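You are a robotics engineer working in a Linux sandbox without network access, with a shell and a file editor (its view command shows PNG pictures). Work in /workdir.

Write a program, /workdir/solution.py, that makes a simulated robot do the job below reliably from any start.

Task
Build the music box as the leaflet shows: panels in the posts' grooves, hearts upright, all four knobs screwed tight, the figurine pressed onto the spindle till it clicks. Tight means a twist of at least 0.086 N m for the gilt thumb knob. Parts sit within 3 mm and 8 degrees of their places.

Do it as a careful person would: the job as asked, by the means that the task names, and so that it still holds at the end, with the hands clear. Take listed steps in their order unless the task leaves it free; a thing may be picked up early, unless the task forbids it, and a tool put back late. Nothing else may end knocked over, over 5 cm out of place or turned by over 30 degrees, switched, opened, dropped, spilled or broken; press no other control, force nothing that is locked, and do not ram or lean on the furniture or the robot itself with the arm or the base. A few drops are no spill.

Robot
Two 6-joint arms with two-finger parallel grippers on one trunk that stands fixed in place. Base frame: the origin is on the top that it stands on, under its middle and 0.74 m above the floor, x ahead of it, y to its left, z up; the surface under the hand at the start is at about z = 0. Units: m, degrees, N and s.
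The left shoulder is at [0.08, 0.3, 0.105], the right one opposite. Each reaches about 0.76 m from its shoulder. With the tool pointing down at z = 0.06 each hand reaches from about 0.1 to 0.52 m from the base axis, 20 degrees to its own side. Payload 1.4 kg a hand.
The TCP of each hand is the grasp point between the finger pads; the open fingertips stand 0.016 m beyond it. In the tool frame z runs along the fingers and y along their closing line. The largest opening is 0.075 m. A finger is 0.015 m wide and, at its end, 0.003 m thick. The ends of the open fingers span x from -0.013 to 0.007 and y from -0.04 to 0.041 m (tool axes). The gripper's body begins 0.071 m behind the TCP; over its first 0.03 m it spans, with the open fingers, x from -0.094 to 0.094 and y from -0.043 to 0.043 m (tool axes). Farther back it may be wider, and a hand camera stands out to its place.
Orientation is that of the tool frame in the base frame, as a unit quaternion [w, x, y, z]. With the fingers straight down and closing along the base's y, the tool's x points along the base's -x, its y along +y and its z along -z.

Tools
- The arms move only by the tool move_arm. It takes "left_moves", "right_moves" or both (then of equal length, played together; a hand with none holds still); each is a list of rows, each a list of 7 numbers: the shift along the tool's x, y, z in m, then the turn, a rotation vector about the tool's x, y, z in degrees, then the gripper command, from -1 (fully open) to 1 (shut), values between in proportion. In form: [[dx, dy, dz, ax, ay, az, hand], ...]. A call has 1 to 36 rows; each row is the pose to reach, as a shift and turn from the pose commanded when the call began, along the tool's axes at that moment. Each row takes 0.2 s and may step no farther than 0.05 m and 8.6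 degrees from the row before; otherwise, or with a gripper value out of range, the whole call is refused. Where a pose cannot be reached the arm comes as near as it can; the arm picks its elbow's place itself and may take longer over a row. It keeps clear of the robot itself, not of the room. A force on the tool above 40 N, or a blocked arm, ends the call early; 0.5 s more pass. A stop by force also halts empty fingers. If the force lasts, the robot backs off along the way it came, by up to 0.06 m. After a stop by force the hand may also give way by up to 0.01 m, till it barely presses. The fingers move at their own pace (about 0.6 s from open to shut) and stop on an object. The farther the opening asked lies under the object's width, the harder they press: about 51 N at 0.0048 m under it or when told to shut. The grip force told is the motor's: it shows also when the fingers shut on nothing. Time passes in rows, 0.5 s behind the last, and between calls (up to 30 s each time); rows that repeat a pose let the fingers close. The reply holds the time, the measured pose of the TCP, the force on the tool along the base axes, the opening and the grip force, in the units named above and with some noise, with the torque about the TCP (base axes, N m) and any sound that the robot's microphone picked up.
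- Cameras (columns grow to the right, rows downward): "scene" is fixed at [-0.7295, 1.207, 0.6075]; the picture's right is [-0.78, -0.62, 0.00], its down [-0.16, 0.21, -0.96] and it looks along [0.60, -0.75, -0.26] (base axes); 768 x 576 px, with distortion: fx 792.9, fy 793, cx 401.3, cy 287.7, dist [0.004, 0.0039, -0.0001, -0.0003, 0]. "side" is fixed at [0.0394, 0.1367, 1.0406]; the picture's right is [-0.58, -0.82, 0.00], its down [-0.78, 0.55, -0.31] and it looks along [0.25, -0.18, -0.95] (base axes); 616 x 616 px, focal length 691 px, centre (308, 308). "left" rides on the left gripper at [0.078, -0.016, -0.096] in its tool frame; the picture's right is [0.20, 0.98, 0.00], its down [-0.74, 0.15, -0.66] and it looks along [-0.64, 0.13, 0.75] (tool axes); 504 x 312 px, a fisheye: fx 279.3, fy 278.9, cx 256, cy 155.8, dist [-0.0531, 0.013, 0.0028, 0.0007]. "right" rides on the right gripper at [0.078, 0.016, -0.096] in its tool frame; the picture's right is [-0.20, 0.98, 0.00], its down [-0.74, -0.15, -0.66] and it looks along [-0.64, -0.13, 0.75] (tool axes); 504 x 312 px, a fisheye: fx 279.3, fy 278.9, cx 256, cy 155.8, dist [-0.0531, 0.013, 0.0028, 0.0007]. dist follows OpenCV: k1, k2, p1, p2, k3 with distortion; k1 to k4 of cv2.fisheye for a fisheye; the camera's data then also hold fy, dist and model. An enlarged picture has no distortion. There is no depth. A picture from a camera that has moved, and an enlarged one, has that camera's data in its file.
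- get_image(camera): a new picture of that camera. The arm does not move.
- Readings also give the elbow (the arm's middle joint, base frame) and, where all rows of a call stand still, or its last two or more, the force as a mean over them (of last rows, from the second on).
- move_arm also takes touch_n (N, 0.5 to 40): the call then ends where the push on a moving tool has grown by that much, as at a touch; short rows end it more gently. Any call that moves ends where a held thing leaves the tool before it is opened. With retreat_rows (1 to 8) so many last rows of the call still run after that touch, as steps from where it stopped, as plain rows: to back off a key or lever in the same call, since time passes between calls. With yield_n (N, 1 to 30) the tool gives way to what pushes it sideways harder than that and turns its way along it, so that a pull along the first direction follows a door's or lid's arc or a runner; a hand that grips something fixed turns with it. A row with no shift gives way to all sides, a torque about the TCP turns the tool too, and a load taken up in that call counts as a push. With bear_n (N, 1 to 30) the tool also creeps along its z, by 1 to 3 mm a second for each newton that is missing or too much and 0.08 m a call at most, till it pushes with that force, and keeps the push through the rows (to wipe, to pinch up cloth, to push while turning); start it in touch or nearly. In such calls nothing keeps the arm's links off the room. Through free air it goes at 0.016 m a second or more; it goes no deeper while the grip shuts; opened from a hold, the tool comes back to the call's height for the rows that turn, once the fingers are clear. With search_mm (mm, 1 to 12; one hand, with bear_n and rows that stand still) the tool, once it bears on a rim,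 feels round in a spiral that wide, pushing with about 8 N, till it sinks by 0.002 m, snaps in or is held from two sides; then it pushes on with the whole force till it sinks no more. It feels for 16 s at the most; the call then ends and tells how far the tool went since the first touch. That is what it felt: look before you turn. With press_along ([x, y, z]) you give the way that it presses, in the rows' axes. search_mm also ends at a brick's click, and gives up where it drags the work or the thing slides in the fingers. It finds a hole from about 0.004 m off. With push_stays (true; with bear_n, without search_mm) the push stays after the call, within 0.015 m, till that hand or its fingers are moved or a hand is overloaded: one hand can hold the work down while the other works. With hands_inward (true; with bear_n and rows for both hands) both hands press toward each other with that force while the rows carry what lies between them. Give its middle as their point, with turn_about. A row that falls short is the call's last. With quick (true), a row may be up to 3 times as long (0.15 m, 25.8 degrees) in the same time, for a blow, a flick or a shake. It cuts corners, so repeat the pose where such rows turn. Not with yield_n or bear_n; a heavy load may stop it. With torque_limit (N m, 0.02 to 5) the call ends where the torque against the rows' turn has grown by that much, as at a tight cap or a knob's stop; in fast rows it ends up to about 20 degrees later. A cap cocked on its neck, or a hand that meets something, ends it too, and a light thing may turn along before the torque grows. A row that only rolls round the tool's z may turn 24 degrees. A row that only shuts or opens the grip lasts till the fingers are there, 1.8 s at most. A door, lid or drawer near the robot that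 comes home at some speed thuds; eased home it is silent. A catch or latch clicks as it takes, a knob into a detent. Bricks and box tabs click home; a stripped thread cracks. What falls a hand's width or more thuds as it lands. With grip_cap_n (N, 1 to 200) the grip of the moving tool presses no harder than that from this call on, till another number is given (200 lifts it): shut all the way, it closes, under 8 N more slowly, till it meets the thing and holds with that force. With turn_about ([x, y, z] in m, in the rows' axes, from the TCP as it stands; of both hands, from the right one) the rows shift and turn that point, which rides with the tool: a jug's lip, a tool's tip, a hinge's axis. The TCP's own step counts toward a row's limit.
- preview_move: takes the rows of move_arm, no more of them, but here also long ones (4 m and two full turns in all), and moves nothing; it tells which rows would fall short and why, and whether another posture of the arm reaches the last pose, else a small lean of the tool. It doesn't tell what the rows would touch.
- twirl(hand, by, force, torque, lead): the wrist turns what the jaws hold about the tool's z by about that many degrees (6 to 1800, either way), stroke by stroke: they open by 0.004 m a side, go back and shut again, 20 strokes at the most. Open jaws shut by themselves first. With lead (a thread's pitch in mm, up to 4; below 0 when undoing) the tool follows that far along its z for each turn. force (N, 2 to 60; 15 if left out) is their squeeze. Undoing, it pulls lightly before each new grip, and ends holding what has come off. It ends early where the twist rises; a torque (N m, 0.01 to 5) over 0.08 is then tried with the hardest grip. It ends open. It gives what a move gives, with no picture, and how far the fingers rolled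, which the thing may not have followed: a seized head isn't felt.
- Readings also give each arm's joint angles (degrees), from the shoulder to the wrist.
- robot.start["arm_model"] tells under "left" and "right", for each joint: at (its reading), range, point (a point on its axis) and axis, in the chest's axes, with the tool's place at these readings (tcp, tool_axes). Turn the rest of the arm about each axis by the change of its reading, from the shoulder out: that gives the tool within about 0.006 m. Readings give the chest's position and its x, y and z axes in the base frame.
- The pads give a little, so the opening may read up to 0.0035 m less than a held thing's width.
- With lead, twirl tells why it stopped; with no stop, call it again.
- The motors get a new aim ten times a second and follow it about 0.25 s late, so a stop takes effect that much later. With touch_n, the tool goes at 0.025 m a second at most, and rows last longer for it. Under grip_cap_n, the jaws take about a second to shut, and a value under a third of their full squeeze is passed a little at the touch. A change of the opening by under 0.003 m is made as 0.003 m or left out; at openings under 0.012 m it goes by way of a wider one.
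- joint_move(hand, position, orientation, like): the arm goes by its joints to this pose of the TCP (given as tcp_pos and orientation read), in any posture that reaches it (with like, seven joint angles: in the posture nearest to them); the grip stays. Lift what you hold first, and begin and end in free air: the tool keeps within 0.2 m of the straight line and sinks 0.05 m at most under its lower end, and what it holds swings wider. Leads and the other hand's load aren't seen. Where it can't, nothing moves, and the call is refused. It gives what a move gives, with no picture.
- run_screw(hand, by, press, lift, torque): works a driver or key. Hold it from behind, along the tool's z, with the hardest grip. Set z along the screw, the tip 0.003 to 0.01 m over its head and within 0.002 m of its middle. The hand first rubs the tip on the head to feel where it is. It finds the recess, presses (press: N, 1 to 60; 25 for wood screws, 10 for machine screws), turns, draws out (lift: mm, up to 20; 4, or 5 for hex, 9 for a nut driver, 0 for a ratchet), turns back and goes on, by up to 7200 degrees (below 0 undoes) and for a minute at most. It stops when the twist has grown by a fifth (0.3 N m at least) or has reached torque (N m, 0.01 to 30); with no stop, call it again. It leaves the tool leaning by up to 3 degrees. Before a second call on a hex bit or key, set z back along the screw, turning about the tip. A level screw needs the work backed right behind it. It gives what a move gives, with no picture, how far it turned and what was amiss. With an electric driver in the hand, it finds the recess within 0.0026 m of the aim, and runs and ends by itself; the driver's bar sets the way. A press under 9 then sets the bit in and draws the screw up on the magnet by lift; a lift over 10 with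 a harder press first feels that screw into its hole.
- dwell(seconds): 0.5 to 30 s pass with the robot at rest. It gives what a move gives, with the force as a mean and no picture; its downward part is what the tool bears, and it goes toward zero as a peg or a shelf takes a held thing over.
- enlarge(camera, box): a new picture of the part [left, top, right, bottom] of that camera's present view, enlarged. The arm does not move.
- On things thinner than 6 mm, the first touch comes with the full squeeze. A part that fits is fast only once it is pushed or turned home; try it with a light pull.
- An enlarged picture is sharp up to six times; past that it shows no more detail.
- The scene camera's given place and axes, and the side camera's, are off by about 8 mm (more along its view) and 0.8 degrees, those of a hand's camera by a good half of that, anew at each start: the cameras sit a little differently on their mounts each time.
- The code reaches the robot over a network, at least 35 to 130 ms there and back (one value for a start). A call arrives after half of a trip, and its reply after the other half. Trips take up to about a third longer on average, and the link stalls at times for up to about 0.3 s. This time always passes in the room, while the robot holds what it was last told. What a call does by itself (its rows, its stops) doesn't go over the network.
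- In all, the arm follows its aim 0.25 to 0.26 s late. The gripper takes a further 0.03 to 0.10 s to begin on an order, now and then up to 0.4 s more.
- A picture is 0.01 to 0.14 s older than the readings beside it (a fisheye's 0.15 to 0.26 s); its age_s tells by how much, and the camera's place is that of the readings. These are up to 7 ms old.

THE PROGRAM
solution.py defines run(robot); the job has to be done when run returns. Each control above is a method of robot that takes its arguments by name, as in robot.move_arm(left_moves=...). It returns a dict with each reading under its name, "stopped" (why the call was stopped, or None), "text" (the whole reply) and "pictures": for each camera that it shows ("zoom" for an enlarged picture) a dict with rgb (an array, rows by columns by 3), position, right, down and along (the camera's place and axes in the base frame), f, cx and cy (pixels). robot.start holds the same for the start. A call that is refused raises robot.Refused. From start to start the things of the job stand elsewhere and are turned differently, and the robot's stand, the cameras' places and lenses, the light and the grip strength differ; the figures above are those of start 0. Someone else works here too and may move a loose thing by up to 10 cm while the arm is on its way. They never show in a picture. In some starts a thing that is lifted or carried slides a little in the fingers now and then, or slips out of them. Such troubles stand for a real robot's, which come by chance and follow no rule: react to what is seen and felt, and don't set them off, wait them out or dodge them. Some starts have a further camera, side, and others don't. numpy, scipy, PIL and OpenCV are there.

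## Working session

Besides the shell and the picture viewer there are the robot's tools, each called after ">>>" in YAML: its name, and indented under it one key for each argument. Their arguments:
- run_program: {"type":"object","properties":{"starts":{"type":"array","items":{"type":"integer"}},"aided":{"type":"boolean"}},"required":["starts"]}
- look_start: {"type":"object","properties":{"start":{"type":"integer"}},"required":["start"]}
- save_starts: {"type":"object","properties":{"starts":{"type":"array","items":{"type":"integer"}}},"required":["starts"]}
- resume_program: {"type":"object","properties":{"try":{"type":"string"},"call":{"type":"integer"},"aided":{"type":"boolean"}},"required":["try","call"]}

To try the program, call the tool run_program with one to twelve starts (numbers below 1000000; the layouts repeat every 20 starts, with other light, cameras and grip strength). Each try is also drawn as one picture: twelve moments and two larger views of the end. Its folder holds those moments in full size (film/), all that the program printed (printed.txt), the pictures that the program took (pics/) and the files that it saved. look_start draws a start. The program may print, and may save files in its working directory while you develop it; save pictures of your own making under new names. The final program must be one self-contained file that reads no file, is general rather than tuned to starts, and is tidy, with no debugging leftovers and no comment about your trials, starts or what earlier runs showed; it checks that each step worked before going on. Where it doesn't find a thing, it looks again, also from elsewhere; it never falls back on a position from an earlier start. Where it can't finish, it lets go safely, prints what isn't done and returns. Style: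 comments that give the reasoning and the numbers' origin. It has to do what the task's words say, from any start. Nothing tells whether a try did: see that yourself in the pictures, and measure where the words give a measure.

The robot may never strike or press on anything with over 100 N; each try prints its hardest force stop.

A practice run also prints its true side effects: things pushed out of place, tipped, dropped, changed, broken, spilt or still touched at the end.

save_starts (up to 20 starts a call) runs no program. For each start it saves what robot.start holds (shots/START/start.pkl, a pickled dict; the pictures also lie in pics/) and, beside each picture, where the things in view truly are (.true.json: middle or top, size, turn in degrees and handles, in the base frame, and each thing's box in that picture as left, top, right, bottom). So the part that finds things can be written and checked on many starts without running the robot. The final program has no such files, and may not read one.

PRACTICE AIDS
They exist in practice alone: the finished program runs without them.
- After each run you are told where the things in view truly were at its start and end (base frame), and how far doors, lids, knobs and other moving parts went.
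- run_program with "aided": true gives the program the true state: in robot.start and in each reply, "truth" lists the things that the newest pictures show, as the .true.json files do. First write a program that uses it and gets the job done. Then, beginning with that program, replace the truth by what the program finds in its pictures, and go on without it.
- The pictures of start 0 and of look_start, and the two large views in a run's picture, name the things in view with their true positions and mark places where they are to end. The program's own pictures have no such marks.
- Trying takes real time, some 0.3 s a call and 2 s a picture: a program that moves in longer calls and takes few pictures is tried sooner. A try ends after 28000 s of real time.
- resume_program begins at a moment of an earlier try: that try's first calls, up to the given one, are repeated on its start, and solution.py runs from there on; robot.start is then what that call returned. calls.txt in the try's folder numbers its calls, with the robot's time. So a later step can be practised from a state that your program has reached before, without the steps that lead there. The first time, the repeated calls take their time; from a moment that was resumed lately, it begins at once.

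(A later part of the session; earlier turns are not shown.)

View /workdir/runs/044_start76/film.png

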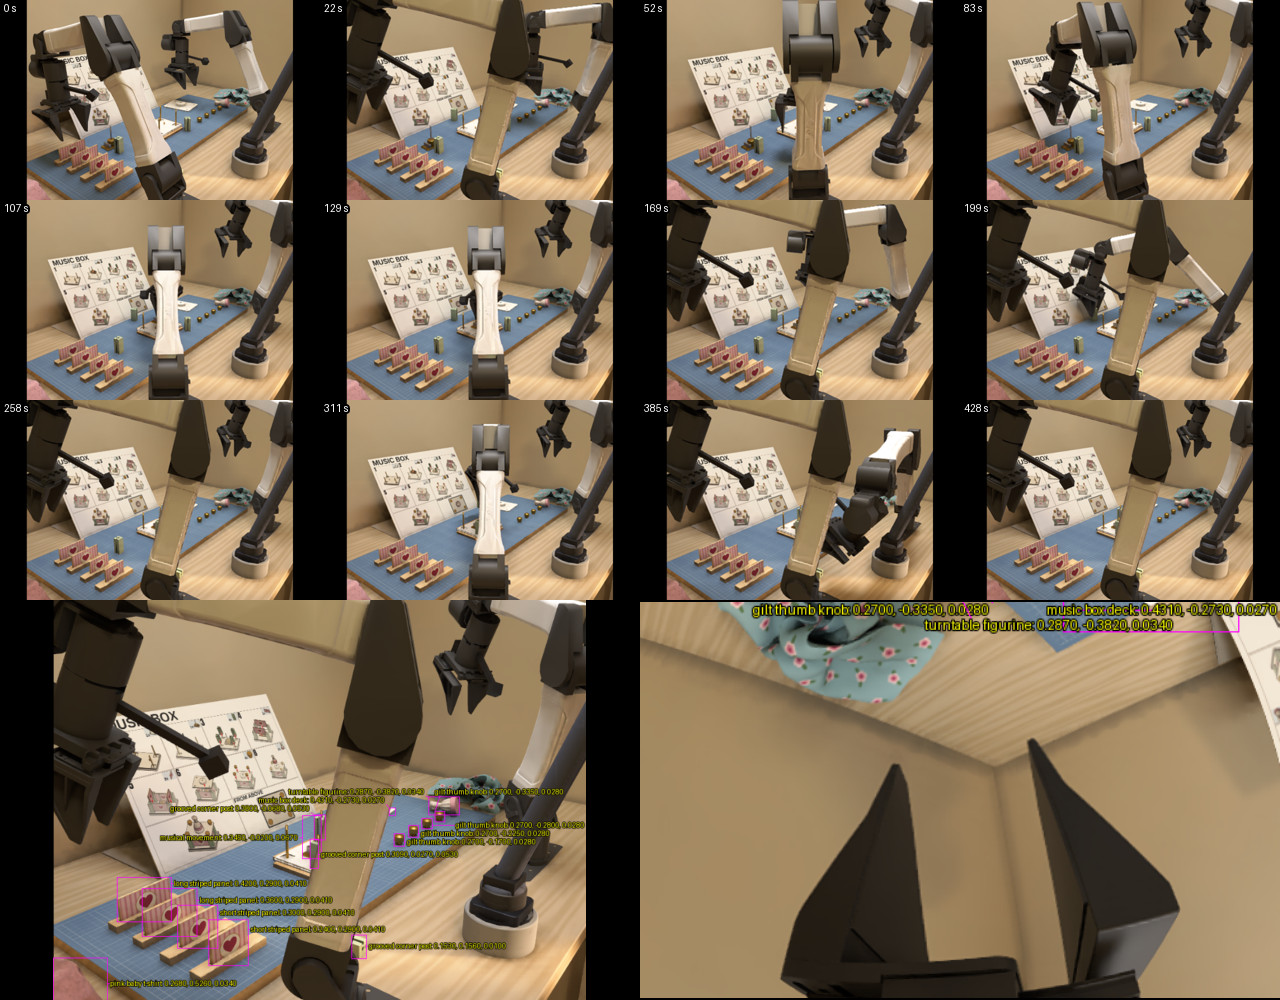

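```bash
cd /workdir && cat src/h_cell.py src/i_plan.py
```

```text
# ---------------------------------------------------------------------------------------------
# The work cell: both arms, what is known to stand where, and moves that keep clear of it.

PARKED = np.array([-30, -15, 90, 75, 90, 0]) * DEG  # drawn in and turned to its own side
TRUNK = (0.065, 0.065), (0.052, 0.12), (0.034, 1)  # radius and top of its steps, with the robot's own margin
JOINT_SPEED = np.array([30, 25, 30, 40, 40, 60]) * DEG
NEEDED = {DECK: 1, MOVEMENT: 1, LONG_PANEL: 2, SHORT_PANEL: 2, FIGURINE: 1, POST: 4, KNOB: 4}


# Panels are sought in their stands first; a bare one has been dropped.
FAMILIES = [list(IN_STAND.values()), [DECK], [MOVEMENT], [FIGURINE], [POST], [KNOB], list(IN_STAND)]
BARE = {in_stand: kind for kind, in_stand in IN_STAND.items()}


class Part:
    def __init__(self, kind, T, came_from=None):
        if kind is POST:
            # Both ends look the same. One that stands or leans has its foot down; one that lies flat
            # has toppled away from where it stood, which was on the board.
            stood = (0, T[1, 3]) if came_from is None else came_from[:2]
            T = min(T @ POST.twins, key=lambda twin: twin[2, 3] if abs(T[2, 2]) > 0.2 else norm(twin[:2, 3] - stood))
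        self.kind, self.T, self.seat = BARE.get(kind, kind), T, None
        self.stand = T if kind in BARE else None
        self.taken_from, self.setbacks = T, 0

    @property
    def middle(self):
        return apply(self.T, self.kind.shape.middle[None])[0]


class Cell:
    def __init__(self, robot):
        self.robot = robot
        self.rng = np.random.default_rng(0)
        self.arms = [Arm(robot, name) for name in ('right', 'left')]
        self.parts, self.stands, self.eyes = [], [], []
        self.plinth = pose()
        self.surveyed = False

    def things(self, without=()):
        held = [arm.held[0] for arm in self.arms if arm.held]
        stands = self.stands + [p.stand for p in self.parts if p.stand is not None]
        return ([(PLINTH, self.plinth)] + [(STAND, T) for T in stands]
                + [(p.kind.shape, p.T) for p in self.parts if p not in held and p not in without])

    def floor(self):
        """What a part may lie on."""
        heights = ground(np.stack(np.meshgrid(MAP_X, MAP_Y, indexing='ij'), -1))
        return Room(heights.astype(np.float32), self.things())

    def room(self, arm, without=(), near=None, other_at=None):
        """The room for one arm. Cloths lie beyond the board's ends; they are disregarded right
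        round a part that has to be fetched from there."""
        x, y = MAP_X[:, None], MAP_Y[None]
        heights = np.where((abs(x) < MAT_HALF[0]) & (abs(y) < MAT_HALF[1]), MAT_Z, 0)
        if not self.surveyed:
            heights = np.maximum(heights, 0.095)  # no part is taller
        cloth = 0.115 * (abs(y) > MAT_HALF[1] + 0.03) * (x < 1)
        if near is not None:
            cloth = cloth * (np.hypot(x - near[0], y - near[1]) > 0.2)
        leaflet = np.clip((x - LEAFLET_FOOT + 0.006) * np.tan(60 * DEG), 0, 0.28) * (abs(y) < LEAFLET_HALF + 0.005)
        heights = np.maximum(np.maximum(heights, cloth), leaflet)
        other = self.arms[arm is self.arms[0]]
        joints = [f[:3, 3] for f in other.frames(other.link if other_at is None else other_at)]
        trunk = np.mean([each.x[:3] - each.foot[:3, 3] for each in self.arms], 0)
        columns = [(trunk, *step) for step in TRUNK] + [(p, 0.06, 1) for p in joints]
        for (cx, cy, _), radius, top in columns + [(arm.x[:3], 0.055, 1), (joints[6], 0.11, 1)]:
            heights = np.maximum(heights, top * (np.hypot(x - cx, y - cy) < radius))
        return Room(heights.astype(np.float32), self.things(without))

    def outline(self, arm):
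        """Points on the hand and on what it holds, in the tool's frame."""
        points = hand_points(round(max(arm.width, arm.opening) / MM))
        if arm.held:
            part, grip = arm.held
            shape = part.kind.shape
            points = np.vstack([points, apply(inv(grip), np.vstack([shape.corners[::3], shape.skin[:150]]))])
        return points

    def travel(self, arm, goals, room):
        """Takes an arm to the first of these postures that it has a way to."""
        arm.regain_aim()
        for goal in goals:
            way = route(arm, goal, room, self.outline(arm), self.rng)
            if way:
                way = np.array([arm.link, *way])
                times = np.r_[0, np.cumsum((abs(np.diff(way, axis=0)) / JOINT_SPEED).max(1) + 1e-6)]
                rows = np.transpose([np.interp(eased_shares(times[-1]) * times[-1], times, q) for q in way.T])
                arm.bias /= 2
                arm.go(rows, learn=0)
                return arm.regain_aim()
        raise Trouble(f'the {arm.name} arm finds no way')

    def park(self, arm):
        if abs(arm.link - PARKED).max() > 8 * DEG:
            self.travel(arm, [PARKED], self.room(arm, near=arm.tool()[:3, 3]))

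    def use(self, arm):
        """Makes way for one arm by parking the other."""
        self.park(self.arms[arm is self.arms[0]])
        return arm

    def nearer_arm(self, point):
        return min(self.arms, key=lambda arm: norm(point[:2] - arm.x[:2]))

    def go_and_look(self, arm, point, distance, avoid=(), steep=55 * DEG):
        """Takes a camera to where it sees a point well, and gives a wide picture."""
        self.use(arm)
        room = self.room(arm)
        for factor in (1, 1.2, 1.4):
            sights = viewpoints(arm, point, factor * distance, room, self.outline(arm), self.rng, avoid, steep)
            if sights:
                break
        self.travel(arm, sights, self.room(arm, near=arm.tool()[:3, 3]))
        return arm.look()

    # ----- finding

    def survey(self):
        """Wide pictures of the board and the table round it, from other places than last time.
        They also calibrate the arms."""
        views = []
        for arm in self.arms:
            for x, y in ((0, 0.3), (0.08, 0.42), (-0.1, 0.4), (-0.12, 0.2), (0.08, 0.22), (-0.17, 0.04), (0.05, 0.06)):
                point = np.array([x, -arm.side * y, MAT_Z])
                with contextlib.suppress(Trouble):
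                    views.append(self.go_and_look(arm, point, 0.25, self.eyes[-28:], 62 * DEG))
                    self.eyes.append(views[-1].eye)
        return views

    def inspect(self, point, radius, sides=2):
        """Close pictures of a place, from different sides."""
        arm, views = self.nearer_arm(point), []
        for _ in range(sides):
            self.go_and_look(arm, point, 0.17, [view.eye for view in views])
            views.append(arm.look(point, radius))
        return views

    def missing(self, kind):
        kind = BARE.get(kind, kind)
        return NEEDED[kind] - sum(part.kind is kind for part in self.parts)

    def take_in(self, views, around=None, radius=None, least=LIKELY):
        """Adds the missing parts that the views show. A faint one is looked at closely."""
        for family in FAMILIES:
            count = sum(map(self.missing, family))
            if not count:
                continue
            for score, T, kind in search(family, count, views, self.things(), self.floor(), self.rng, around, radius):
                middle = apply(T, kind.shape.middle[None])[0]
                DEV.log('found', kind.name, '%.2f' % score, middle / MM)  # DEV
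                if score < SURE:
                    close = self.inspect(middle, 2 * kind.shape.radius + 0.02)
                    again = (*best_fit(kind, T, showing(close + views, middle, self.things()), 2), kind)
                    afresh = search(family, 1, close, self.things(), self.floor(), self.rng, middle, 0.04)
                    score, T, kind = max([again, *afresh], key=lambda result: result[0])
                    DEV.log('  closely %.2f' % score)  # DEV
                if score > least and self.missing(kind):
                    self.parts.append(Part(kind, T, around))

    def find_in(self, seat, T):
        """Looks whether a part is in a seat's guide, near the pose T, at whatever height."""
        kind, T = seat.kind, seat.nearest(self.plinth, T)
        T = T @ kind.twins[int(T[2, 2] < 0)]
        middle, entry = apply(T, kind.shape.middle[None])[0], seat.entry - T[2, 3]
        views = showing(self.inspect(middle + entry / 2 * EZ, kind.shape.radius + 0.04), middle, self.things())
        fits = [confirm(kind, moved(T, rise * EZ) @ turn, views, in_axes(np.eye(3), (1, 1, 2), (3, 3, 8)))
                for rise in (0, 3 * MM, 6 * MM, max(entry - 10 * MM, 0), entry)
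                for turn in spin(2, np.array([0, 22, -22, 45] if kind is POST else [0]) * DEG)]
        score, T = max(fits, key=lambda result: result[0])
        DEV.log('find_in %.2f' % score, T[:3, 3] / MM)  # DEV
        if score > LIKELY:
            self.parts.append(Part(kind, T))

    def find_again(self, part, seats):
        """Forgets a part's pose and seeks it: in a seat that it was over, round where it was, then everywhere."""
        point = np.r_[part.T[:2, 3], MAT_Z]
        self.parts.remove(part)
        for seat in seats:
            if seat.kind is part.kind and norm(seat.poses[0][:2, 3] - point[:2]) < 0.02:
                self.find_in(seat, part.T)
                if not self.missing(part.kind):
                    return
        views = []
        for count, distance in ((2, 0.22), (3, 0.3)):
            for _ in range(count):
                with contextlib.suppress(Trouble):
                    eyes = [view.eye for view in views]
                    views.append(self.go_and_look(self.nearer_arm(point), point, distance, eyes, 62 * DEG))
            # What slips early in a lift drops back to where it was, perhaps into its stand's slot.
            score, T = best_fit(part.kind, part.taken_from, showing(views, part.taken_from[:3, 3], self.things()), 3)
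            if score > SURE:
                self.parts.append(Part(part.kind, T, T[:3, 3]))
            self.take_in(views, point, distance * 0.7)
            if not self.missing(part.kind):
                return
        self.take_in(views + self.survey(), least=FAINT)

    def loose(self, kind):
        """The parts of a kind that are still to be built in; seeks them if none is known."""
        if all(part.seat for part in self.parts if part.kind is kind):
            self.take_in(self.survey(), least=FAINT)
        return [part for part in self.parts if part.kind is kind and not part.seat]

    def fit_plinth(self, views, doubt):
        things = self.things()[1:]
        seen = [(view, [fingers_in(view), *things, *view.carried]) for view in views]
        return fit(PLINTH, self.plinth, seen, np.diag((doubt * np.array([1, 1, 0.3, 2, 2, 8])) ** 2))[0]

    def take_stock(self):
        views = []
        for arm in self.arms:
            arm.regain_aim()
            views.append(arm.look())
            self.eyes.append(views[-1].eye)
        for _ in range(2):
            views += self.survey()
            self.take_in(views)
            if not any(map(self.missing, NEEDED)):
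                break
        self.surveyed = True
        self.plinth = self.fit_plinth([view for view, _ in showing(views, FLOOR * MM * EZ, [], 6)], 1 * MM)
        DEV.log('plinth', gap(pose(), self.plinth) / spread(MM, DEG))  # DEV

# ---------------------------------------------------------------------------------------------
# Which hand takes a part, and how. Where no one grip suits both where the part lies and where it
# belongs, it is put down on the board in between: stood up, turned, or passed to the other hand.

RISE = 30 * MM  # the hand comes down on a part, and leaves it, straight over this height
JAW_GAP = {True: 2 * MM, False: 6 * MM}  # each jaw's distance from the part, where it is tight or not
GRAZE, BRUSH = 0.5 * MM, -3.5 * MM  # the least room under the hand; at need the soft arm may touch down
REGRIP = 4.0  # the cost of putting a part down; a lean of 45 degrees costs 1


class Seat:
    """A part's place in the box. `entry` is the height at which its guide takes it."""

    def __init__(self, kind, place, yaws, entry):
        self.kind, self.entry, self.part = kind, entry * MM, None
        self.poses = (spin(2, np.array(yaws) * DEG, np.array(place) * MM)[:, None] @ kind.twins).reshape(-1, 4, 4)
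        # The part is lined up this high over its place: a panel above the rods that flank its way.
        self.rise = ((ROD_TOP + 7 if kind in IN_STAND else entry + 12) - place[2]) * MM

    def may_hold(self, part):
        """Whether this seat's thread or snap may have taken the part, which then must not be lifted."""
        off = part.T[:3, 3] - self.poses[0][:3, 3]
        depth = {KNOB: 1 * MM, FIGURINE: 3.5 * MM}.get(self.kind, np.inf)
        return part.kind is self.kind and norm(off[:2]) < 4 * MM and part.T[2, 3] < self.entry - depth

    def nearest(self, plinth, T):
        """The right pose that is turned least from T."""
        poses = plinth @ self.poses
        return poses[norm(gap(poses, T)[:, 3:]).argmin()]


def grip_costs(arm, places, grips, rise, least, most=55 * DEG, swing=np.inf):
    """Per place and grip: the cost of the tool's lean and of joints near their ends, and the cost
    `swing` where the hand cannot rise straight up from there."""
    leans = np.arccos(np.clip(-places[:, 2, :3] @ grips[:, :3, 2].T, -1, 1))
    level = abs(places[:, 2, :3] @ grips[:, :3, 1].T) < np.sin(25 * DEG)
    p, g = np.nonzero(level & (leans < most))
    cost = np.full(leans.shape, np.inf)
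    for k in range(0, len(p), 50000):
        i, j = p[k:k + 50000], g[k:k + 50000]
        T = places[i] @ grips[j]
        solve = arm.solve if len(p) < 20000 else arm.solve_roughly
        there, above = slack(solve(T)), slack(solve(moved(T, rise * EZ)), PASSING_ELBOW)
        cost[i, j] = ((leans[i, j] / (45 * DEG)) ** 2 + np.clip(1 - np.minimum(there, above) / (15 * DEG), 0, 1)
                      + np.where(there > least, 0, np.inf) + np.where(above > least, 0, swing))
    return cost


def crowding(cost, place, grips, openings, room, wary, graze):
    """Adds to one place's grip costs for want of room round the hand."""
    for opening in set(openings):
        mine = np.flatnonzero(np.isfinite(cost) & (openings == opening))
        T, points = place @ grips[mine], hand_points(round(opening / MM))
        cost[mine] += np.where(room.clearance(apply(T, points), CLOSE).min(1, initial=1) < graze[mine], np.inf, 0)
        cost[mine] += 0.1 * (wary.clearance(apply(T, points), 6 * MM) < 0).sum(1).clip(0, 9)


def ways_to_rest(part):
    """Pairs of orientations in which a part is let go and in which it then rests. Near the board the
    hand cannot lean far enough to turn a low part by a right angle. But the knob and the figurine
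    topple only at 30 degrees or more, so from 15 they drop onto their bases."""
    kind, up = part.kind, part.T[2, :3]
    pairs = [(twin, twin) for twin in kind.twins[:1 + (kind is POST)]]
    if up[2] < 0.9 and kind is KNOB:
        pairs = spin(1, np.array([(15, 0), (90, 90), (105, 90)]) * DEG)
    elif up[2] < 0.9 and kind is FIGURINE:
        pairs = [(pose(rot(-16 * DEG * unit(np.cross(EZ, up)))), pose()), [kind.nearest_rest(part.T)] * 2]
    elif abs(up[2]) < 0.9:
        pairs.append([kind.nearest_rest(part.T)] * 2)
        if kind in IN_STAND:
            pairs += [[spin(1, side * 90 * DEG)] * 2 for side in (1, -1)]
    return np.array([[kind.grounded(T) for T in pair] for pair in pairs])


def resting_places(part, room, rng):
    """Poses on free spots of the board: those in which to let go, and those in which the part rests."""
    radius = part.kind.shape.radius
    spots = np.c_[rng.uniform(-1, 1, (600, 2)) * (MAT_HALF - radius - 10 * MM), np.full(600, MAT_Z + 1e-4)]
    free = spots[room.clearance(spots, round(radius + 0.012, 3)) > 0]
    chosen = []
    for spot in sorted(free, key=lambda spot: room.clearance(spot, 0.07) < 0):
        if all(norm(spot - other) > 0.05 for other in chosen):
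            chosen.append(spot)
    places = [spin(2, every(15) * DEG, spot)[:, None] @ pair for pair in ways_to_rest(part) for spot in chosen[:24]]
    return np.reshape(places, (-1, 2, 4, 4)).swapaxes(0, 1)


def costs_on_board(arms, places, grips, widths, graze):
    """Per place on the board, arm and grip: the cost, where the hand keeps clear of the board."""
    cost = np.stack([grip_costs(arm, places, grips, RISE, 7 * DEG) for arm in arms], 1)
    for rest in np.unique(places[:, 2].round(5), axis=0):
        lowest = [(apply(G, hand_points(round(w / MM))) @ rest[:3]).min() for G, w in zip(grips, widths)]
        low = lowest + rest[3] < MAT_Z + graze
        cost[np.ix_(abs(places[:, 2] - rest).max(1) < 1e-4, range(len(arms)), low)] = np.inf
    return cost.astype(np.float32)


def plan(cell, part, seats, holder=None, graze=GRAZE):
    """The next step on a part's cheapest way to one of the seats: the arm, the grip and its
    width, the pose to put the part in, and the seat if it is one."""
    kind, arms = part.kind, cell.arms
    grips, widths, extra = kind.grips, kind.widths, kind.costs
    allowed = np.zeros(len(grips))
    if holder:  # the grip as it has come out may be a little deeper than planned
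        grips, widths = np.r_[grips, [holder.held[1]]], np.r_[widths, holder.gripped]
        extra, allowed = np.r_[extra, 0], np.r_[allowed, 2 * MM]
    least = (3 if graze == GRAZE and not holder else 1) * DEG
    rooms = [cell.room(arm, [part], part.middle, PARKED) for arm in arms]
    wary = [cell.room(arm, [part], None, PARKED) for arm in arms]

    def costs_at(place, rise, in_box):
        limits = (42 * DEG, np.inf) if in_box else (55 * DEG, REGRIP + 1)
        cost = np.array([grip_costs(arm, place[None], grips, rise, least, *limits)[0] for arm in arms])
        for a in range(2):
            crowding(cost[a], place, grips, widths + 2 * JAW_GAP[in_box or graze < 0], rooms[a], wary[a],
                     (GRAZE if in_box else graze) - allowed)
        return cost

    goals = [(cell.plinth @ T, seat) for seat in seats for T in seat.poses]
    put = np.array([2 * costs_at(T, max(seat.rise, RISE), True) + extra for T, seat in goals])
    if kind in (POST, FIGURINE):  # upside down, or back to front, they fit too, but only at need
        put[1::2] += 3 * REGRIP
    if kind is KNOB:
        # It must also be turned through a stroke from there: 90 degrees at least, better 180.
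        for turn, most in ((45, np.inf), (90, np.inf), (135, 0.3), (180, 0.3)):
            put += np.minimum([0.2 * costs_at(T @ spin(2, -turn * DEG), 0, True) for T, _ in goals], most)
    # A round part may be thought of as turned any way about its axis.
    lies = part.T @ spin(2, every(15) * DEG) if kind.round and not holder else [part.T]
    if holder:
        takes = np.full((1,) + put.shape[1:], np.inf)
        takes[0, arms.index(holder), -1] = 0
    elif seats[0].may_hold(part):
        takes = np.zeros((1,) + put.shape[1:])
    else:
        takes = np.array([costs_at(T, RISE, False) for T in lies])
    take = takes.min(0)

    def step(onward):
        k, a, g = np.unravel_index((onward + take).argmin(), onward.shape)
        return onward[k, a, g] + take[a, g], k, a, g

    total, k, a, g = step(put)
    goal = goals[k]
    # A panel topples easily on the board, so it is put there only if there is no other way.
    worth_trying = total > (100 if kind in IN_STAND else REGRIP + 2) and not seats[0].may_hold(part)
    places, rests = resting_places(part, rooms[0], cell.rng) if worth_trying else ([], [])
    if len(places):
        cost = costs_on_board(arms, places, grips, widths, graze - allowed)
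        drops = abs(places - rests).max() > 0
        again = costs_on_board(arms, rests, grips, widths, graze - allowed) if drops else cost.copy()
        again[..., len(kind.grips):] = np.inf
        checked = set()
        for tries in range(81):
            if tries == 80:
                cost[list(set(range(len(places))) - checked)] = np.inf
            # Backwards from the seats: the least cost onward from each place, by up to three regrips.
            in_hand, chain = [put.min(0)], []
            for _ in range(3):
                lying_there = (again + in_hand[-1]).min((1, 2)) + REGRIP
                in_hand.append(np.minimum(in_hand[0], (cost + lying_there[:, None, None]).min(0)))
                chain.append(lying_there)
            best, p, b, h = step(cost + lying_there[:, None, None])
            used, at = [p], p
            for level in (2, 1):
                c, i = np.unravel_index((again[at] + in_hand[level]).argmin(), take.shape)
                if in_hand[level][c, i] < in_hand[0][c, i]:
                    at = (cost[:, c, i] + chain[level - 1]).argmin()
                    used.append(at)
            if best >= total:
                break
            if checked >= set(used):
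                total, a, g, goal = best, b, h, (places[p], None)
                break
            # The room round a place is only checked once a plan uses it.
            for p, c in itertools.product(set(used) - checked, range(2)):
                checked.add(p)
                for costs, T in ((cost, places[p]), (again, rests[p])):
                    crowding(costs[p, c], T, grips, widths + 2 * JAW_GAP[False], rooms[c], wary[c], graze - allowed)
    if not np.isfinite(total):
        if graze == GRAZE:
            return plan(cell, part, seats, holder, BRUSH)
        raise Trouble(f'no grip on the {kind.name} leads to its place')
    part.T = lies[takes[:, a, g].argmin()]
    DEV.log('== plan', kind.name, arms[a].name, '%.1f' % total, 'seat' if goal[1] else 'regrip', 'lean %.0f > %.0f' % tuple(angle_between((P @ grips[g])[:3, 2], -EZ) / DEG for P in (part.T, goal[0])), 't=%d' % max(arm.reply['t'] for arm in arms))  # DEV
    return arms[a], grips[g], widths[g], *goal
```

```bash
cd /workdir && cat src/j_hand.py
```

```text
# ---------------------------------------------------------------------------------------------
# Handling one part with one arm.

HOVER = 3 * MM
THREAD_PITCH = 0.8 * MM  # M5
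# The pads slip on a knob at about 0.005 N m for each newton of the cap on the grip. A stop on torque
# is good to about 0.06 N m, so a limit of 0.16 proves the 0.086 N m that count as tight.
LIGHT_GRIP, FIRM_GRIP, TWIST = 20, 35, 0.16


class Handling:
    def __init__(self, cell, arm, part):
        self.cell, self.arm, self.part, self.kind = cell, cell.use(arm), part, part.kind
        self.shape = part.kind.shape

    def look(self, margin=8 * MM):
        """A close picture of the part, with the things that may hide it there."""
        view = self.arm.look(self.part.middle, self.shape.radius + margin)
        near = [(shape, T) for shape, T in self.cell.things([self.part])
                if norm(apply(T, shape.middle[None])[0] - self.part.middle) < shape.radius + 0.12]
        return [(view, [fingers_in(view), *near])]

    def move(self, T, speed, **options):
        self.arm.go(self.arm.line(T, speed), **options)

    def raised(self, T, height):
        """The tool pose T lifted by the height: straight up as far as the arm reaches, then swung
        up by the shoulder."""
        arm = self.arm
        heights = np.linspace(0, height, 20)
        q = arm.solve(moved(T, heights[:, None] * EZ))
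        k = np.argmin(np.r_[True, slack(q[1:], PASSING_ELBOW) > 2 * DEG, False]) - 1
        return arm.tool(swung(q[k], height - heights[k]))

    def over(self, T):
        """The pose above T at which the fingertips are clear of the part's top."""
        top = apply(self.part.T, self.shape.corners)[:, 2].max()
        return self.raised(T, max(RISE, top + 22 * MM - T[2, 3]))

    def widest(self, T, width):
        """The opening for a tool at T that leaves the most room both inside and outside the jaws."""
        room = self.cell.room(self.arm, [self.part], self.part.middle)
        for jaw_gap in np.array([14, 11, 8, 6, 4, 3, 2]) * MM:
            opening = min(width + 2 * jaw_gap, FULL_OPENING)
            if room.clearance(apply(T, hand_points(round(opening / MM))), min(jaw_gap, 6 * MM)).min() > 0:
                break
        return opening

    def spot(self):
        """Measures the loose part from where the hand is."""
        part = self.part
        score, T = best_fit(self.kind, part.T, self.look(25 * MM), 2.5, turned=False)
        DEV.log('spot', self.kind.name, '%.2f' % score, gap(part.T, T) / spread(MM, DEG))  # DEV
        if score < (DOUBTFUL if norm(T[:3, 3] - part.T[:3, 3]) < 2.5 * MM else LIKELY):
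            raise Lost(f'the {self.kind.name} is not seen where it was')
        part.T = T

    def pick(self, grip, width):
        """Takes the part, unless it turns out to lie so differently that it needs a new plan."""
        arm, part = self.arm, self.part
        arm.opening = self.widest(part.T @ grip, width)
        self.cell.travel(arm, [arm.solve(self.over(part.T @ grip))], self.cell.room(arm, near=part.middle))
        before = part.T
        self.spot()
        if self.kind.round:
            part.T = nudged(before, np.r_[part.T[:3, 3] - before[:3, 3], np.cross(before[:3, 2], part.T[:3, 2])])
        change = gap(before, part.T)
        if norm(change[3:]) < 12 * DEG and norm(change[:3]) < 8 * MM:
            part.taken_from = part.T
            self.grasp(grip, width)
            if part.stand is not None:
                self.cell.stands.append(part.stand)
                part.stand = None
            self.lift()

    def lift(self):
        """Straight up: clear of the board, or in the box clear of the rods."""
        T = self.arm.tool()
        in_box = (abs(T[:2, 3]) < (0.07, 0.08)).all()
        lowest = apply(T, self.cell.outline(self.arm))[:, 2].min()
        self.move(self.raised(T, max(RISE, in_box * (SPINDLE_TOP * MM + 6 * MM - lowest))), 0.05)

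    def grasp(self, grip, width):
        """Comes straight down on the part and closes the jaws."""
        arm, part, opening = self.arm, self.part, self.arm.opening
        T = part.T @ grip
        above = self.raised(T, arm.tool()[2, 3] - T[2, 3])
        arm.settle(above, 16 * MM * EZ, (opening - width) / 8, 3 * DEG, 5 * MM, tries=4)
        self.move(T, 0.04)
        arm.settle(T, 8 * MM * EZ, 1.2 * MM, 2 * DEG, 1.5 * MM, tries=3)
        if part.middle[2] < ground(part.middle) + 5 * MM:  # for so thin an edge the fingertips go down onto the board
            self.move(moved(T, -2.5 * MM * EZ), 0.01, learn=0)
        arm.fingers(0)
        DEV.log('closed', '%.1f of %.1f' % (arm.width / MM, width / MM), arm.reply[arm.name + '_gripper_force'])  # DEV
        if abs(arm.width - width) > min(5 * MM, 0.8 * width):
            self.let_go(opening)
            raise Lost(f'the fingers missed the {self.kind.name}')
        # The jaws have centred the part and squared it to their faces; it still stands at its height.
        tool = arm.tool()
        slip = gap(inv(tool) @ part.T, inv(grip))
        held = nudged(inv(tool) @ part.T, slip * (0, 1, 0, 1, 0, 1))
        arm.held, arm.gripped = (part, inv(held)), arm.width
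        part.T = tool @ held
        covariance = np.linalg.inv(np.linalg.inv(in_axes(tool, (1.5, 1, 1.5), (1, 2, 1.5)))
                                   + np.diag([0, 0, (0.3 * MM) ** -2, 0, 0, 0]))
        self.feel(covariance)

    def feel(self, covariance=None):
        """Measures how the part lies in the hand. It can slide only along the jaws' faces."""
        arm, part = self.arm, self.part
        if not arm.holds():
            raise Lost(f'the {self.kind.name} slipped out')
        part.T = arm.tool() @ inv(arm.held[1])
        views = self.look()
        tool = views[0][0].tool
        expected = tool @ inv(arm.held[1])
        if covariance is None:
            covariance = in_axes(tool, (0.8, 0.2, 0.8), (0.4, 2, 0.4))
        score, T = confirm(self.kind, expected, views, covariance, 3 * MM)
        if score < SURE:
            down = unit(tool[2, :3] * (-1, 0, -1))
            slid = [tool @ spin(1, angle, 10 * MM * EZ + slide * down) @ pose(p=-10 * MM * EZ) @ inv(arm.held[1])
                    for angle in every(15, 45) * DEG for slide in (0, 5 * MM, 10 * MM)]
            others = [confirm(self.kind, T, views, in_axes(tool, (3, 0.2, 3), (0.4, 8, 0.4)), 4 * MM) for T in slid]
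            score, T = max([(score + 0.08, T), *others], key=lambda result: result[0])
            DEV.log('wide', '%.2f' % max(s for s, _ in others))  # DEV
        change = gap(inv(tool) @ expected, inv(tool) @ T)
        DEV.log('feel %.2f' % score, change / spread(MM, DEG))  # DEV
        arm.held, part.T = (part, inv(T) @ tool), T
        if norm(change[:3]) > 5 * MM or norm(change[3:]) > 7 * DEG:
            raise Trouble(f'the {self.kind.name} has shifted in the fingers')

    def let_go(self, opening):
        """Opens the jaws and leaves straight up."""
        arm = self.arm
        if arm.held:
            self.part.T = arm.tool() @ inv(arm.held[1])
        arm.relax()
        arm.fingers(opening)
        arm.held = None
        self.move(self.over(arm.tool()), 0.06)

    def bring(self, T, height):
        """Carries the part to this height above the pose T."""
        arm = self.arm
        self.cell.travel(arm, [arm.solve(self.raised(T @ arm.held[1], height))],
                         self.cell.room(arm, near=self.part.middle))

    def put_down(self, T):
        arm = self.arm
        self.bring(T, RISE)
        self.feel()
        hover = moved(T, HOVER * EZ) @ arm.held[1]
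        self.move(hover, 0.04)
        if self.kind in IN_STAND:  # on its end it topples at 3 degrees
            arm.settle(hover, np.zeros(3), 3 * MM, 0.5 * DEG, 1.5 * MM, tries=5)
        self.move(moved(T, -1.5 * MM * EZ) @ arm.held[1], 0.012, learn=0)
        self.let_go(self.widest(arm.tool(), arm.gripped + 1 * MM))
        # A part that was let go at a tilt drops flat about its lowest point.
        flat, corners = laid_flat(self.kind, self.part.T), apply(self.part.T, self.shape.corners)
        self.part.T = moved(flat, (corners - apply(flat, self.shape.corners))[corners[:, 2].argmin()] * (1, 1, 0))

    def any_place(self):
        """A free spot to put the part down with the present grip, or else where it was taken from."""
        places = resting_places(self.part, self.cell.room(self.arm), self.cell.rng)[0]
        cost = costs_on_board([self.arm], places, self.arm.held[1][None], [self.arm.gripped], BRUSH)[:, 0, 0]
        return places[cost.argmin()] if np.isfinite(cost).any() else self.part.taken_from

    # ----- fitting a part in

    def height(self):
        return (self.arm.tool() @ inv(self.arm.held[1]))[2, 3]

    def wiggle(self, q, radius):
        """Rows about the posture q that lead the part's foot over a figure of loops and twist it
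        to and fro. The moving joints lose their friction, so chamfers can guide the part."""
        arm = self.arm
        frames = arm.frames(q)
        J = jacobian(arm.side, frames, apply(frames[6], inv(arm.held[1])[None, :3, 3])[0])
        phases = np.arange(1, 17)[:, None] / 16 * 2 * np.pi * (2, 3, 1)
        wrist = np.sin(phases) * radius * (1, 1, 0.5 / self.shape.radius) @ np.linalg.inv(J[3:, [0, 1, 5]])
        rows = np.tile(q, (len(wrist), 1))
        rows[:, 3:] += wrist
        rows[:, 1] -= wrist @ J[3:, 2] / J[1, 2]  # the shoulder keeps the height
        return rows

    def push(self, rows):
        stopped = self.arm.follow(rows, rest=1, learn=0)
        if stopped:
            raise Trouble(f'the {self.kind.name} is blocked: {stopped}')

    def engage(self, T, entry, depth):
        """Lowers the part, aimed at the pose T, till it is that deep in its guide."""
        arm = self.arm
        point = inv(arm.held[1])[:3, 3]
        touch = arm.solve(moved(T, (entry - T[2, 3]) * EZ) @ arm.held[1])
        # The shoulder is about level with the box, so it alone lowers the tool almost straight,
        # while friction holds the other joints where they were set.
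        frames = arm.frames(touch)
        per_metre = np.eye(6)[1] / jacobian(arm.side, frames, apply(frames[6], point[None])[0])[1, 2]
        hover = arm.tool(touch + HOVER * per_metre)
        arm.settle(self.raised(hover, arm.tool()[2, 3] - hover[2, 3]), point, 1.5 * MM, 2 * DEG, 3 * MM, tries=3)
        self.move(hover, 0.03)
        if not arm.settle(hover, point, 0.45 * MM):
            arm.bias = np.zeros(6)  # what it learnt while it was held back would mislead it
        # The arm gives about 0.5 N for each millimetre that it is kept from going.
        pressed = arm.link + (entry - 6 * MM - self.height()) * per_metre
        self.push(np.linspace(arm.link, pressed, 5)[1:])
        for radius in (1.5 * MM, 2.5 * MM, 4 * MM, None):
            DEV.log('engage: sank %.1f' % ((entry - self.height()) / MM), 'off', arm.miss(T @ arm.held[1], point)[[0, 1, 3, 4, 5]] / spread(MM, DEG)[1:], arm.force)  # DEV
            # Far off its aim or well above the entry, it has met something else than its guide.
            if norm(arm.miss(T @ arm.held[1], point)[:2]) > 6 * MM or self.height() > entry + 4 * MM:
                break
            if self.height() < entry - depth:
                return True
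            if radius:
                self.push(self.wiggle(pressed, radius))
        return False

    def sink(self, T):
        """Slides the part down its guide to the pose T, in steps too short to build up force. It may
        catch on the rods' shoulders or a pocket's rim. The wrist gives only a newton or two sideways,
        so the part is eased off there, and comes down again slowly while it is wiggled."""
        arm, stuck = self.arm, 0
        while stuck < 4:
            before = self.height() - T[2, 3]
            step = 4 * MM if stuck else min(14 * MM, before + 4 * MM)
            eased, pushed = (moved(T, height * EZ) @ arm.held[1] for height in (before + 1.5 * MM, before - step))
            if stuck:
                high, low = arm.solve(eased), arm.solve(pushed)
                loops = np.tile(self.wiggle(high, 1.5 * (1 + stuck) * MM), (2, 1))
                self.push([high, high, *(loops + np.linspace(0, low - high, len(loops))), low])
            else:
                self.push(arm.line(pushed, 0.025))
            left = self.height() - T[2, 3]
            DEV.log('sink: %d left %.1f' % (stuck, left / MM), arm.force)  # DEV
            if left < 0.7 * MM:
                return True
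            stuck = 0 if before - left > 0.55 * step else stuck + 1
        return False

    def aim(self, seat, view):
        """The pose for the part, from where the picture shows the things that guide it."""
        cell, hiding = self.cell, [fingers_in(view), *view.carried]
        cell.plinth = cell.fit_plinth([view], 0.3 * MM)
        DEV.log('plinth', gap(pose(), cell.plinth) / spread(MM, DEG))  # DEV
        T = seat.nearest(cell.plinth, self.part.T)
        if self.kind in IN_STAND:
            posts = [part for part in cell.parts if part.kind is POST and part.seat]
            grooves = []
            for post in sorted(posts, key=lambda post: norm(post.middle - T[:3, 3]))[:2]:
                post.T = fit(POST.shape, post.seat.nearest(cell.plinth, post.T), [(view, hiding + cell.things([post]))],
                             in_axes(np.eye(3), (0.4, 0.4, 0.05), (0.2, 0.2, 1.5)), 1.5 * MM)[0]
                both = apply(post.T, np.array([[5.5, 0, 25], [0, 5.5, 25]]) * MM)
                grooves.append(apply(inv(T), both)[norm(both - T[:3, 3]).argmin()])
            (x0, y0, _), (x1, y1, _) = grooves
            DEV.log('grooves', np.array(grooves)[:, :2].ravel() / MM)  # DEV
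            T = T @ spin(2, (y1 - y0) / (x1 - x0), ((x0 + x1) / 2, (y0 + y1) / 2, 0))
        return T

    def set_in(self, seat, depth):
        """Brings the part over its seat and into its guide. Gives the pose that it was aimed at."""
        arm = self.arm
        for _ in range(6):
            self.feel()
            T = self.aim(seat, arm.look())
            if self.engage(T, seat.entry, depth) and (self.kind is not FIGURINE or self.on_spindle(T)):
                return T
            self.move(self.raised(T @ arm.held[1], seat.rise), 0.03)
        raise Trouble(f'the {self.kind.name} does not go in')

    def seen_at(self, T, views, starts):
        """Measures the released part near its pose T. Its guide fixes it sideways, so one picture
        tells its height."""
        doubt = in_axes(np.eye(3), (0.5, 0.5, 2), (1, 1, 6))
        fits = [confirm(self.kind, start, views, doubt, 2.5 * MM) for start in starts]
        score, found = max(fits, key=lambda result: result[0])
        DEV.log('seen %.2f' % score, gap(T, found) / spread(MM, DEG))  # DEV
        twins = [found] if self.kind is FIGURINE else found @ self.kind.twins
        return min(twins, key=lambda twin: norm(gap(T, twin)[3:])) if score > DOUBTFUL else None

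    def is_seated(self, T, felt):
        """Looks whether the released part sits at T: from where the hand is, and from another side
        too unless the arm felt it go home and the first look agrees. The figurine is always seen
        from its front or back as well, since its flanks do not tell which way it faces."""
        part, views = self.part, self.look(25 * MM)
        step = {POST: 15 * DEG, FIGURINE: 30 * DEG}.get(self.kind)
        turns = spin(2, step * np.array([0, 1, -1, 2, -2, 3])) if step else [pose()]
        starts = [moved(T, rise * EZ) @ turn for turn in turns for rise in (0, 3 * MM, part.T[2, 3] - T[2, 3])]

        def home(found):
            rises = (apply(found, self.shape.corners) - apply(T, self.shape.corners))[:, 2]
            square = self.kind in (KNOB, FIGURINE) or abs(gap(T, found)[5]) < 5 * DEG
            return square and rises.mean() < 1.3 * MM and rises.max() < 2 * MM

        found = self.seen_at(T, views, starts[:3]) if felt and self.kind is not FIGURINE else None
        if found is None or not home(found):
            flanks = apply(T, np.array([(1, 0, 1), (-1, 0, 1)])) if self.kind is FIGURINE else []
            self.cell.go_and_look(self.arm, part.middle, 0.17, [views[0][0].eye, *flanks], 45 * DEG)
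            found = self.seen_at(T, views + self.look(25 * MM), starts)
        if found is None:
            raise Lost(f'the {self.kind.name} is not seen in its place')
        part.T = found
        if self.kind in (POST, MOVEMENT) and abs(gap(T, found)[5]) > 60 * DEG:
            raise Trouble(f'the {self.kind.name} is in the wrong way round')
        return home(found)

    def insert(self, T, seat):
        arm, part = self.arm, self.part
        if T[2, 2] < 0:  # a post may go in either way up, but heights are those of a part's foot
            flip = self.kind.twins[1]
            T, part.T, arm.held = T @ flip, part.T @ flip, (part, inv(flip) @ arm.held[1])
        self.bring(T, seat.rise)
        arm.heard = ''
        T = self.set_in(seat, {KNOB: 2 * MM, FIGURINE: 1.5 * MM}.get(self.kind, 2.5 * MM))
        self.drive_home(T, seat, arm.held[1], arm.gripped)

    def take_again(self, grip, width):
        arm, part = self.arm, self.part
        arm.opening, arm.heard = self.widest(part.T @ grip, width + 1 * MM), ''
        self.cell.travel(arm, [arm.solve(self.over(part.T @ grip))], self.cell.room(arm, near=part.middle))
        self.grasp(grip, width)

    def drive_home(self, T, seat, grip, width):
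        """Takes a part that is in its guide down to the pose T, lets go and checks it."""
        arm, part = self.arm, self.part
        for _ in range(3):
            if not arm.held:
                if self.kind is FIGURINE:  # it is pressed home facing as it does
                    turn = spin(2, gap(T, part.T)[5])
                    T, grip = T @ turn, inv(turn) @ grip
                if self.kind in (KNOB, FIGURINE):
                    part.T = pose(T[:3, :3], part.T[:3, 3])
                self.take_again(grip, width)
            felt = {KNOB: self.screw, FIGURINE: self.press}.get(self.kind, self.sink)(T)
            self.let_go(self.widest(arm.tool(), width + 1 * MM))
            # A knob's twist and the figurine's click cannot be seen; they must have been felt.
            if self.is_seated(T, felt) and (felt or self.kind not in (KNOB, FIGURINE)):
                part.seat, seat.part = seat, part
                return
        raise Trouble(f'the {self.kind.name} does not go home')

    # ----- the knobs and the figurine

    def stroke(self, T, start, end, speed, **options):
        """Turns the hand about the part's axis, from one angle to another from the pose T."""
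        arm = self.arm
        angles = start + (end - start) * eased_shares(abs(end - start) / speed)
        return arm.follow(arm.solve(T @ spin(2, angles) @ arm.held[1]), learn=0, **options)

    def screw(self, T):
        """Runs the knob down with a light grip, which slips once it bears, then tightens it.
        Tells whether the twist was felt."""
        arm, part = self.arm, self.part
        angles = np.arange(-240, 241, 2) * DEG
        blocked = angles[(slack(arm.solve(T @ spin(2, angles) @ arm.held[1])) < 5 * DEG) & (abs(angles) > 3 * DEG)]
        first, last = blocked[blocked > 0].min(), blocked[blocked < 0].max()
        DEV.log('span', first / DEG, last / DEG, 'height', self.height() / MM)  # DEV
        # The first stroke starts the thread. It is slow, and pushes with about 1.5 N.
        if self.stroke(moved(T, (self.height() - T[2, 3] - 3 * MM) * EZ), 0, last, 40 * DEG):
            raise Trouble('the knob is blocked')
        arm.held = part, KNOB.grips[norm(gap(KNOB.grips, arm.held[1])[:, 3:]).argmin()]
        at, level = last, moved(T, 1.5 * MM * EZ)

        def regrip(angle, cap):
            arm.fingers(34 * MM, cap)
            self.stroke(level, at, angle, 90 * DEG, quick=True)
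            arm.settle(level @ spin(2, angle) @ arm.held[1], 11 * MM * EZ, 2 * MM, 3 * DEG, 2 * MM, tries=3)
            arm.fingers(0, cap)
            if not arm.holds():
                raise Lost('the knob has come off its rod')

        high = 5 * MM
        for _ in range(4):
            for _ in range(int(np.ceil(high / THREAD_PITCH * 2 * np.pi / (first - last)))):
                regrip(first, LIGHT_GRIP)
                self.stroke(moved(level, -2.5 * MM * EZ), first, last, 80 * DEG, quick=True)
            arm.fingers(44 * MM, LIGHT_GRIP)
            part.T = moved(T, 2 * MM * EZ)
            found = self.seen_at(T, self.look(), [moved(T, rise * EZ) for rise in (0, 2.5 * MM, 5 * MM)])
            if found is None:
                raise Lost('the knob is not seen on its rod')
            high = found[2, 3] - T[2, 3]
            if high < 0.9 * MM:
                break
        else:
            return False
        middle = (first + last) / 2
        for _ in range(8):
            regrip(middle + 50 * DEG, HARDEST)
            stopped = self.stroke(T, middle + 50 * DEG, middle - 50 * DEG, 30 * DEG, torque_limit=TWIST)
            at = gap(T, arm.tool() @ inv(arm.held[1]))[5]
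            at = middle + (at - middle + np.pi) % (2 * np.pi) - np.pi
            DEV.log('tighten', (middle + 50 * DEG - at) / DEG, stopped, arm.reply[arm.name + '_ft_torque'])  # DEV
            if stopped and 'torque' in stopped:
                # After such a stop the arm may pull back a little. A last stroke, with a grip that
                # slips at the same twist, makes sure that the knob is left tight.
                regrip(middle + 20 * DEG, FIRM_GRIP)
                self.stroke(T, middle + 20 * DEG, middle - 20 * DEG, 25 * DEG)
                DEV.log('last', arm.reply[arm.name + '_ft_torque'], arm.reply[arm.name + '_gripper_force'])  # DEV
                arm.fingers(34 * MM)
                return True
        return False

    def bear_down(self, T, forces):
        """Pushes the part down, harder and harder, and tells whether it has clicked. Each joint
        leads by just its share of the force, so that the push stays straight."""
        arm = self.arm
        for force in forces:
            if 'snap' in arm.heard or 'click' in arm.heard:
                break
            frames = arm.frames(arm.link)
            J = jacobian(arm.side, frames, apply(frames[6], inv(arm.held[1])[None, :3, 3])[0])
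            upright = arm.solve(moved(T, (self.height() - T[2, 3]) * EZ) @ arm.held[1])
            aim = upright + arm.lead(upright, -np.sign(J[:, 2]) * (0, 1, 1, 0, 0, 0)) - force * J[:, 2] / STIFFNESS
            if arm.send([*np.linspace(arm.aim, aim, 5)[1:], aim, aim]):
                break
            DEV.log('press', force, 'left %.1f' % ((self.height() - T[2, 3]) / MM), arm.force, arm.miss(T @ arm.held[1], inv(arm.held[1])[:3, 3]) / spread(MM, DEG))  # DEV
        return 'snap' in arm.heard or 'click' in arm.heard

    def on_spindle(self, T):
        """A light push takes the figurine down to its snap, within a millimetre of its place. One
        that only tilts on the spindle's tip stays 4 mm higher or more."""
        return self.bear_down(T, [5]) or self.height() < T[2, 3] + 2.5 * MM

    def press(self, T):
        """Presses the figurine onto its spindle. The pads slide on its base at about 20 N; for more
        than that, the fingertips stand on the base's rim, on both sides of the skirt."""
        arm, part = self.arm, self.part
        if self.bear_down(T, (5, 9, 13, 16, 19)):
            return True
        with contextlib.suppress(Trouble):  # it may well have slid
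            self.feel()
        if self.height() > T[2, 3] + 3 * MM:
            raise Trouble('the figurine is not on its spindle')
        part.T = moved(T, 1.5 * MM * EZ)
        arm.relax()
        arm.fingers(52 * MM)
        grip = moved(FIGURINE.grips[norm(gap(FIGURINE.grips, arm.held[1])[:, 3:]).argmin()], 11 * MM * EZ)
        arm.held = part, grip
        self.move(part.T @ grip, 0.03)
        arm.settle(part.T @ grip, 16 * MM * EZ, 1 * MM, 2 * DEG, tries=3)
        arm.fingers(0, LIGHT_GRIP / 2)
        arm.gripped = arm.width
        DEV.log('skirt', arm.width / MM)  # DEV
        if not 24 * MM < arm.width < 37 * MM:
            raise Lost('the fingers missed the skirt')
        # No snap takes more than about 25 N; one that is silent under 32 N was home already.
        return self.bear_down(T, (10, 16, 21, 25, 29, 33)) or arm.force[2] > 30

    def turn(self, grip, angle):
        """Turns the figurine on its spindle, and tells whether it is still home. It follows the
        hand only up to some 15 degrees a second."""
        T = self.part.T
        self.take_again(grip, 40 * MM)
        self.stroke(T, 0, angle, 8 * DEG)
        self.let_go(self.widest(self.arm.tool(), 40 * MM))
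        return self.is_seated(T @ spin(2, angle), False)
```

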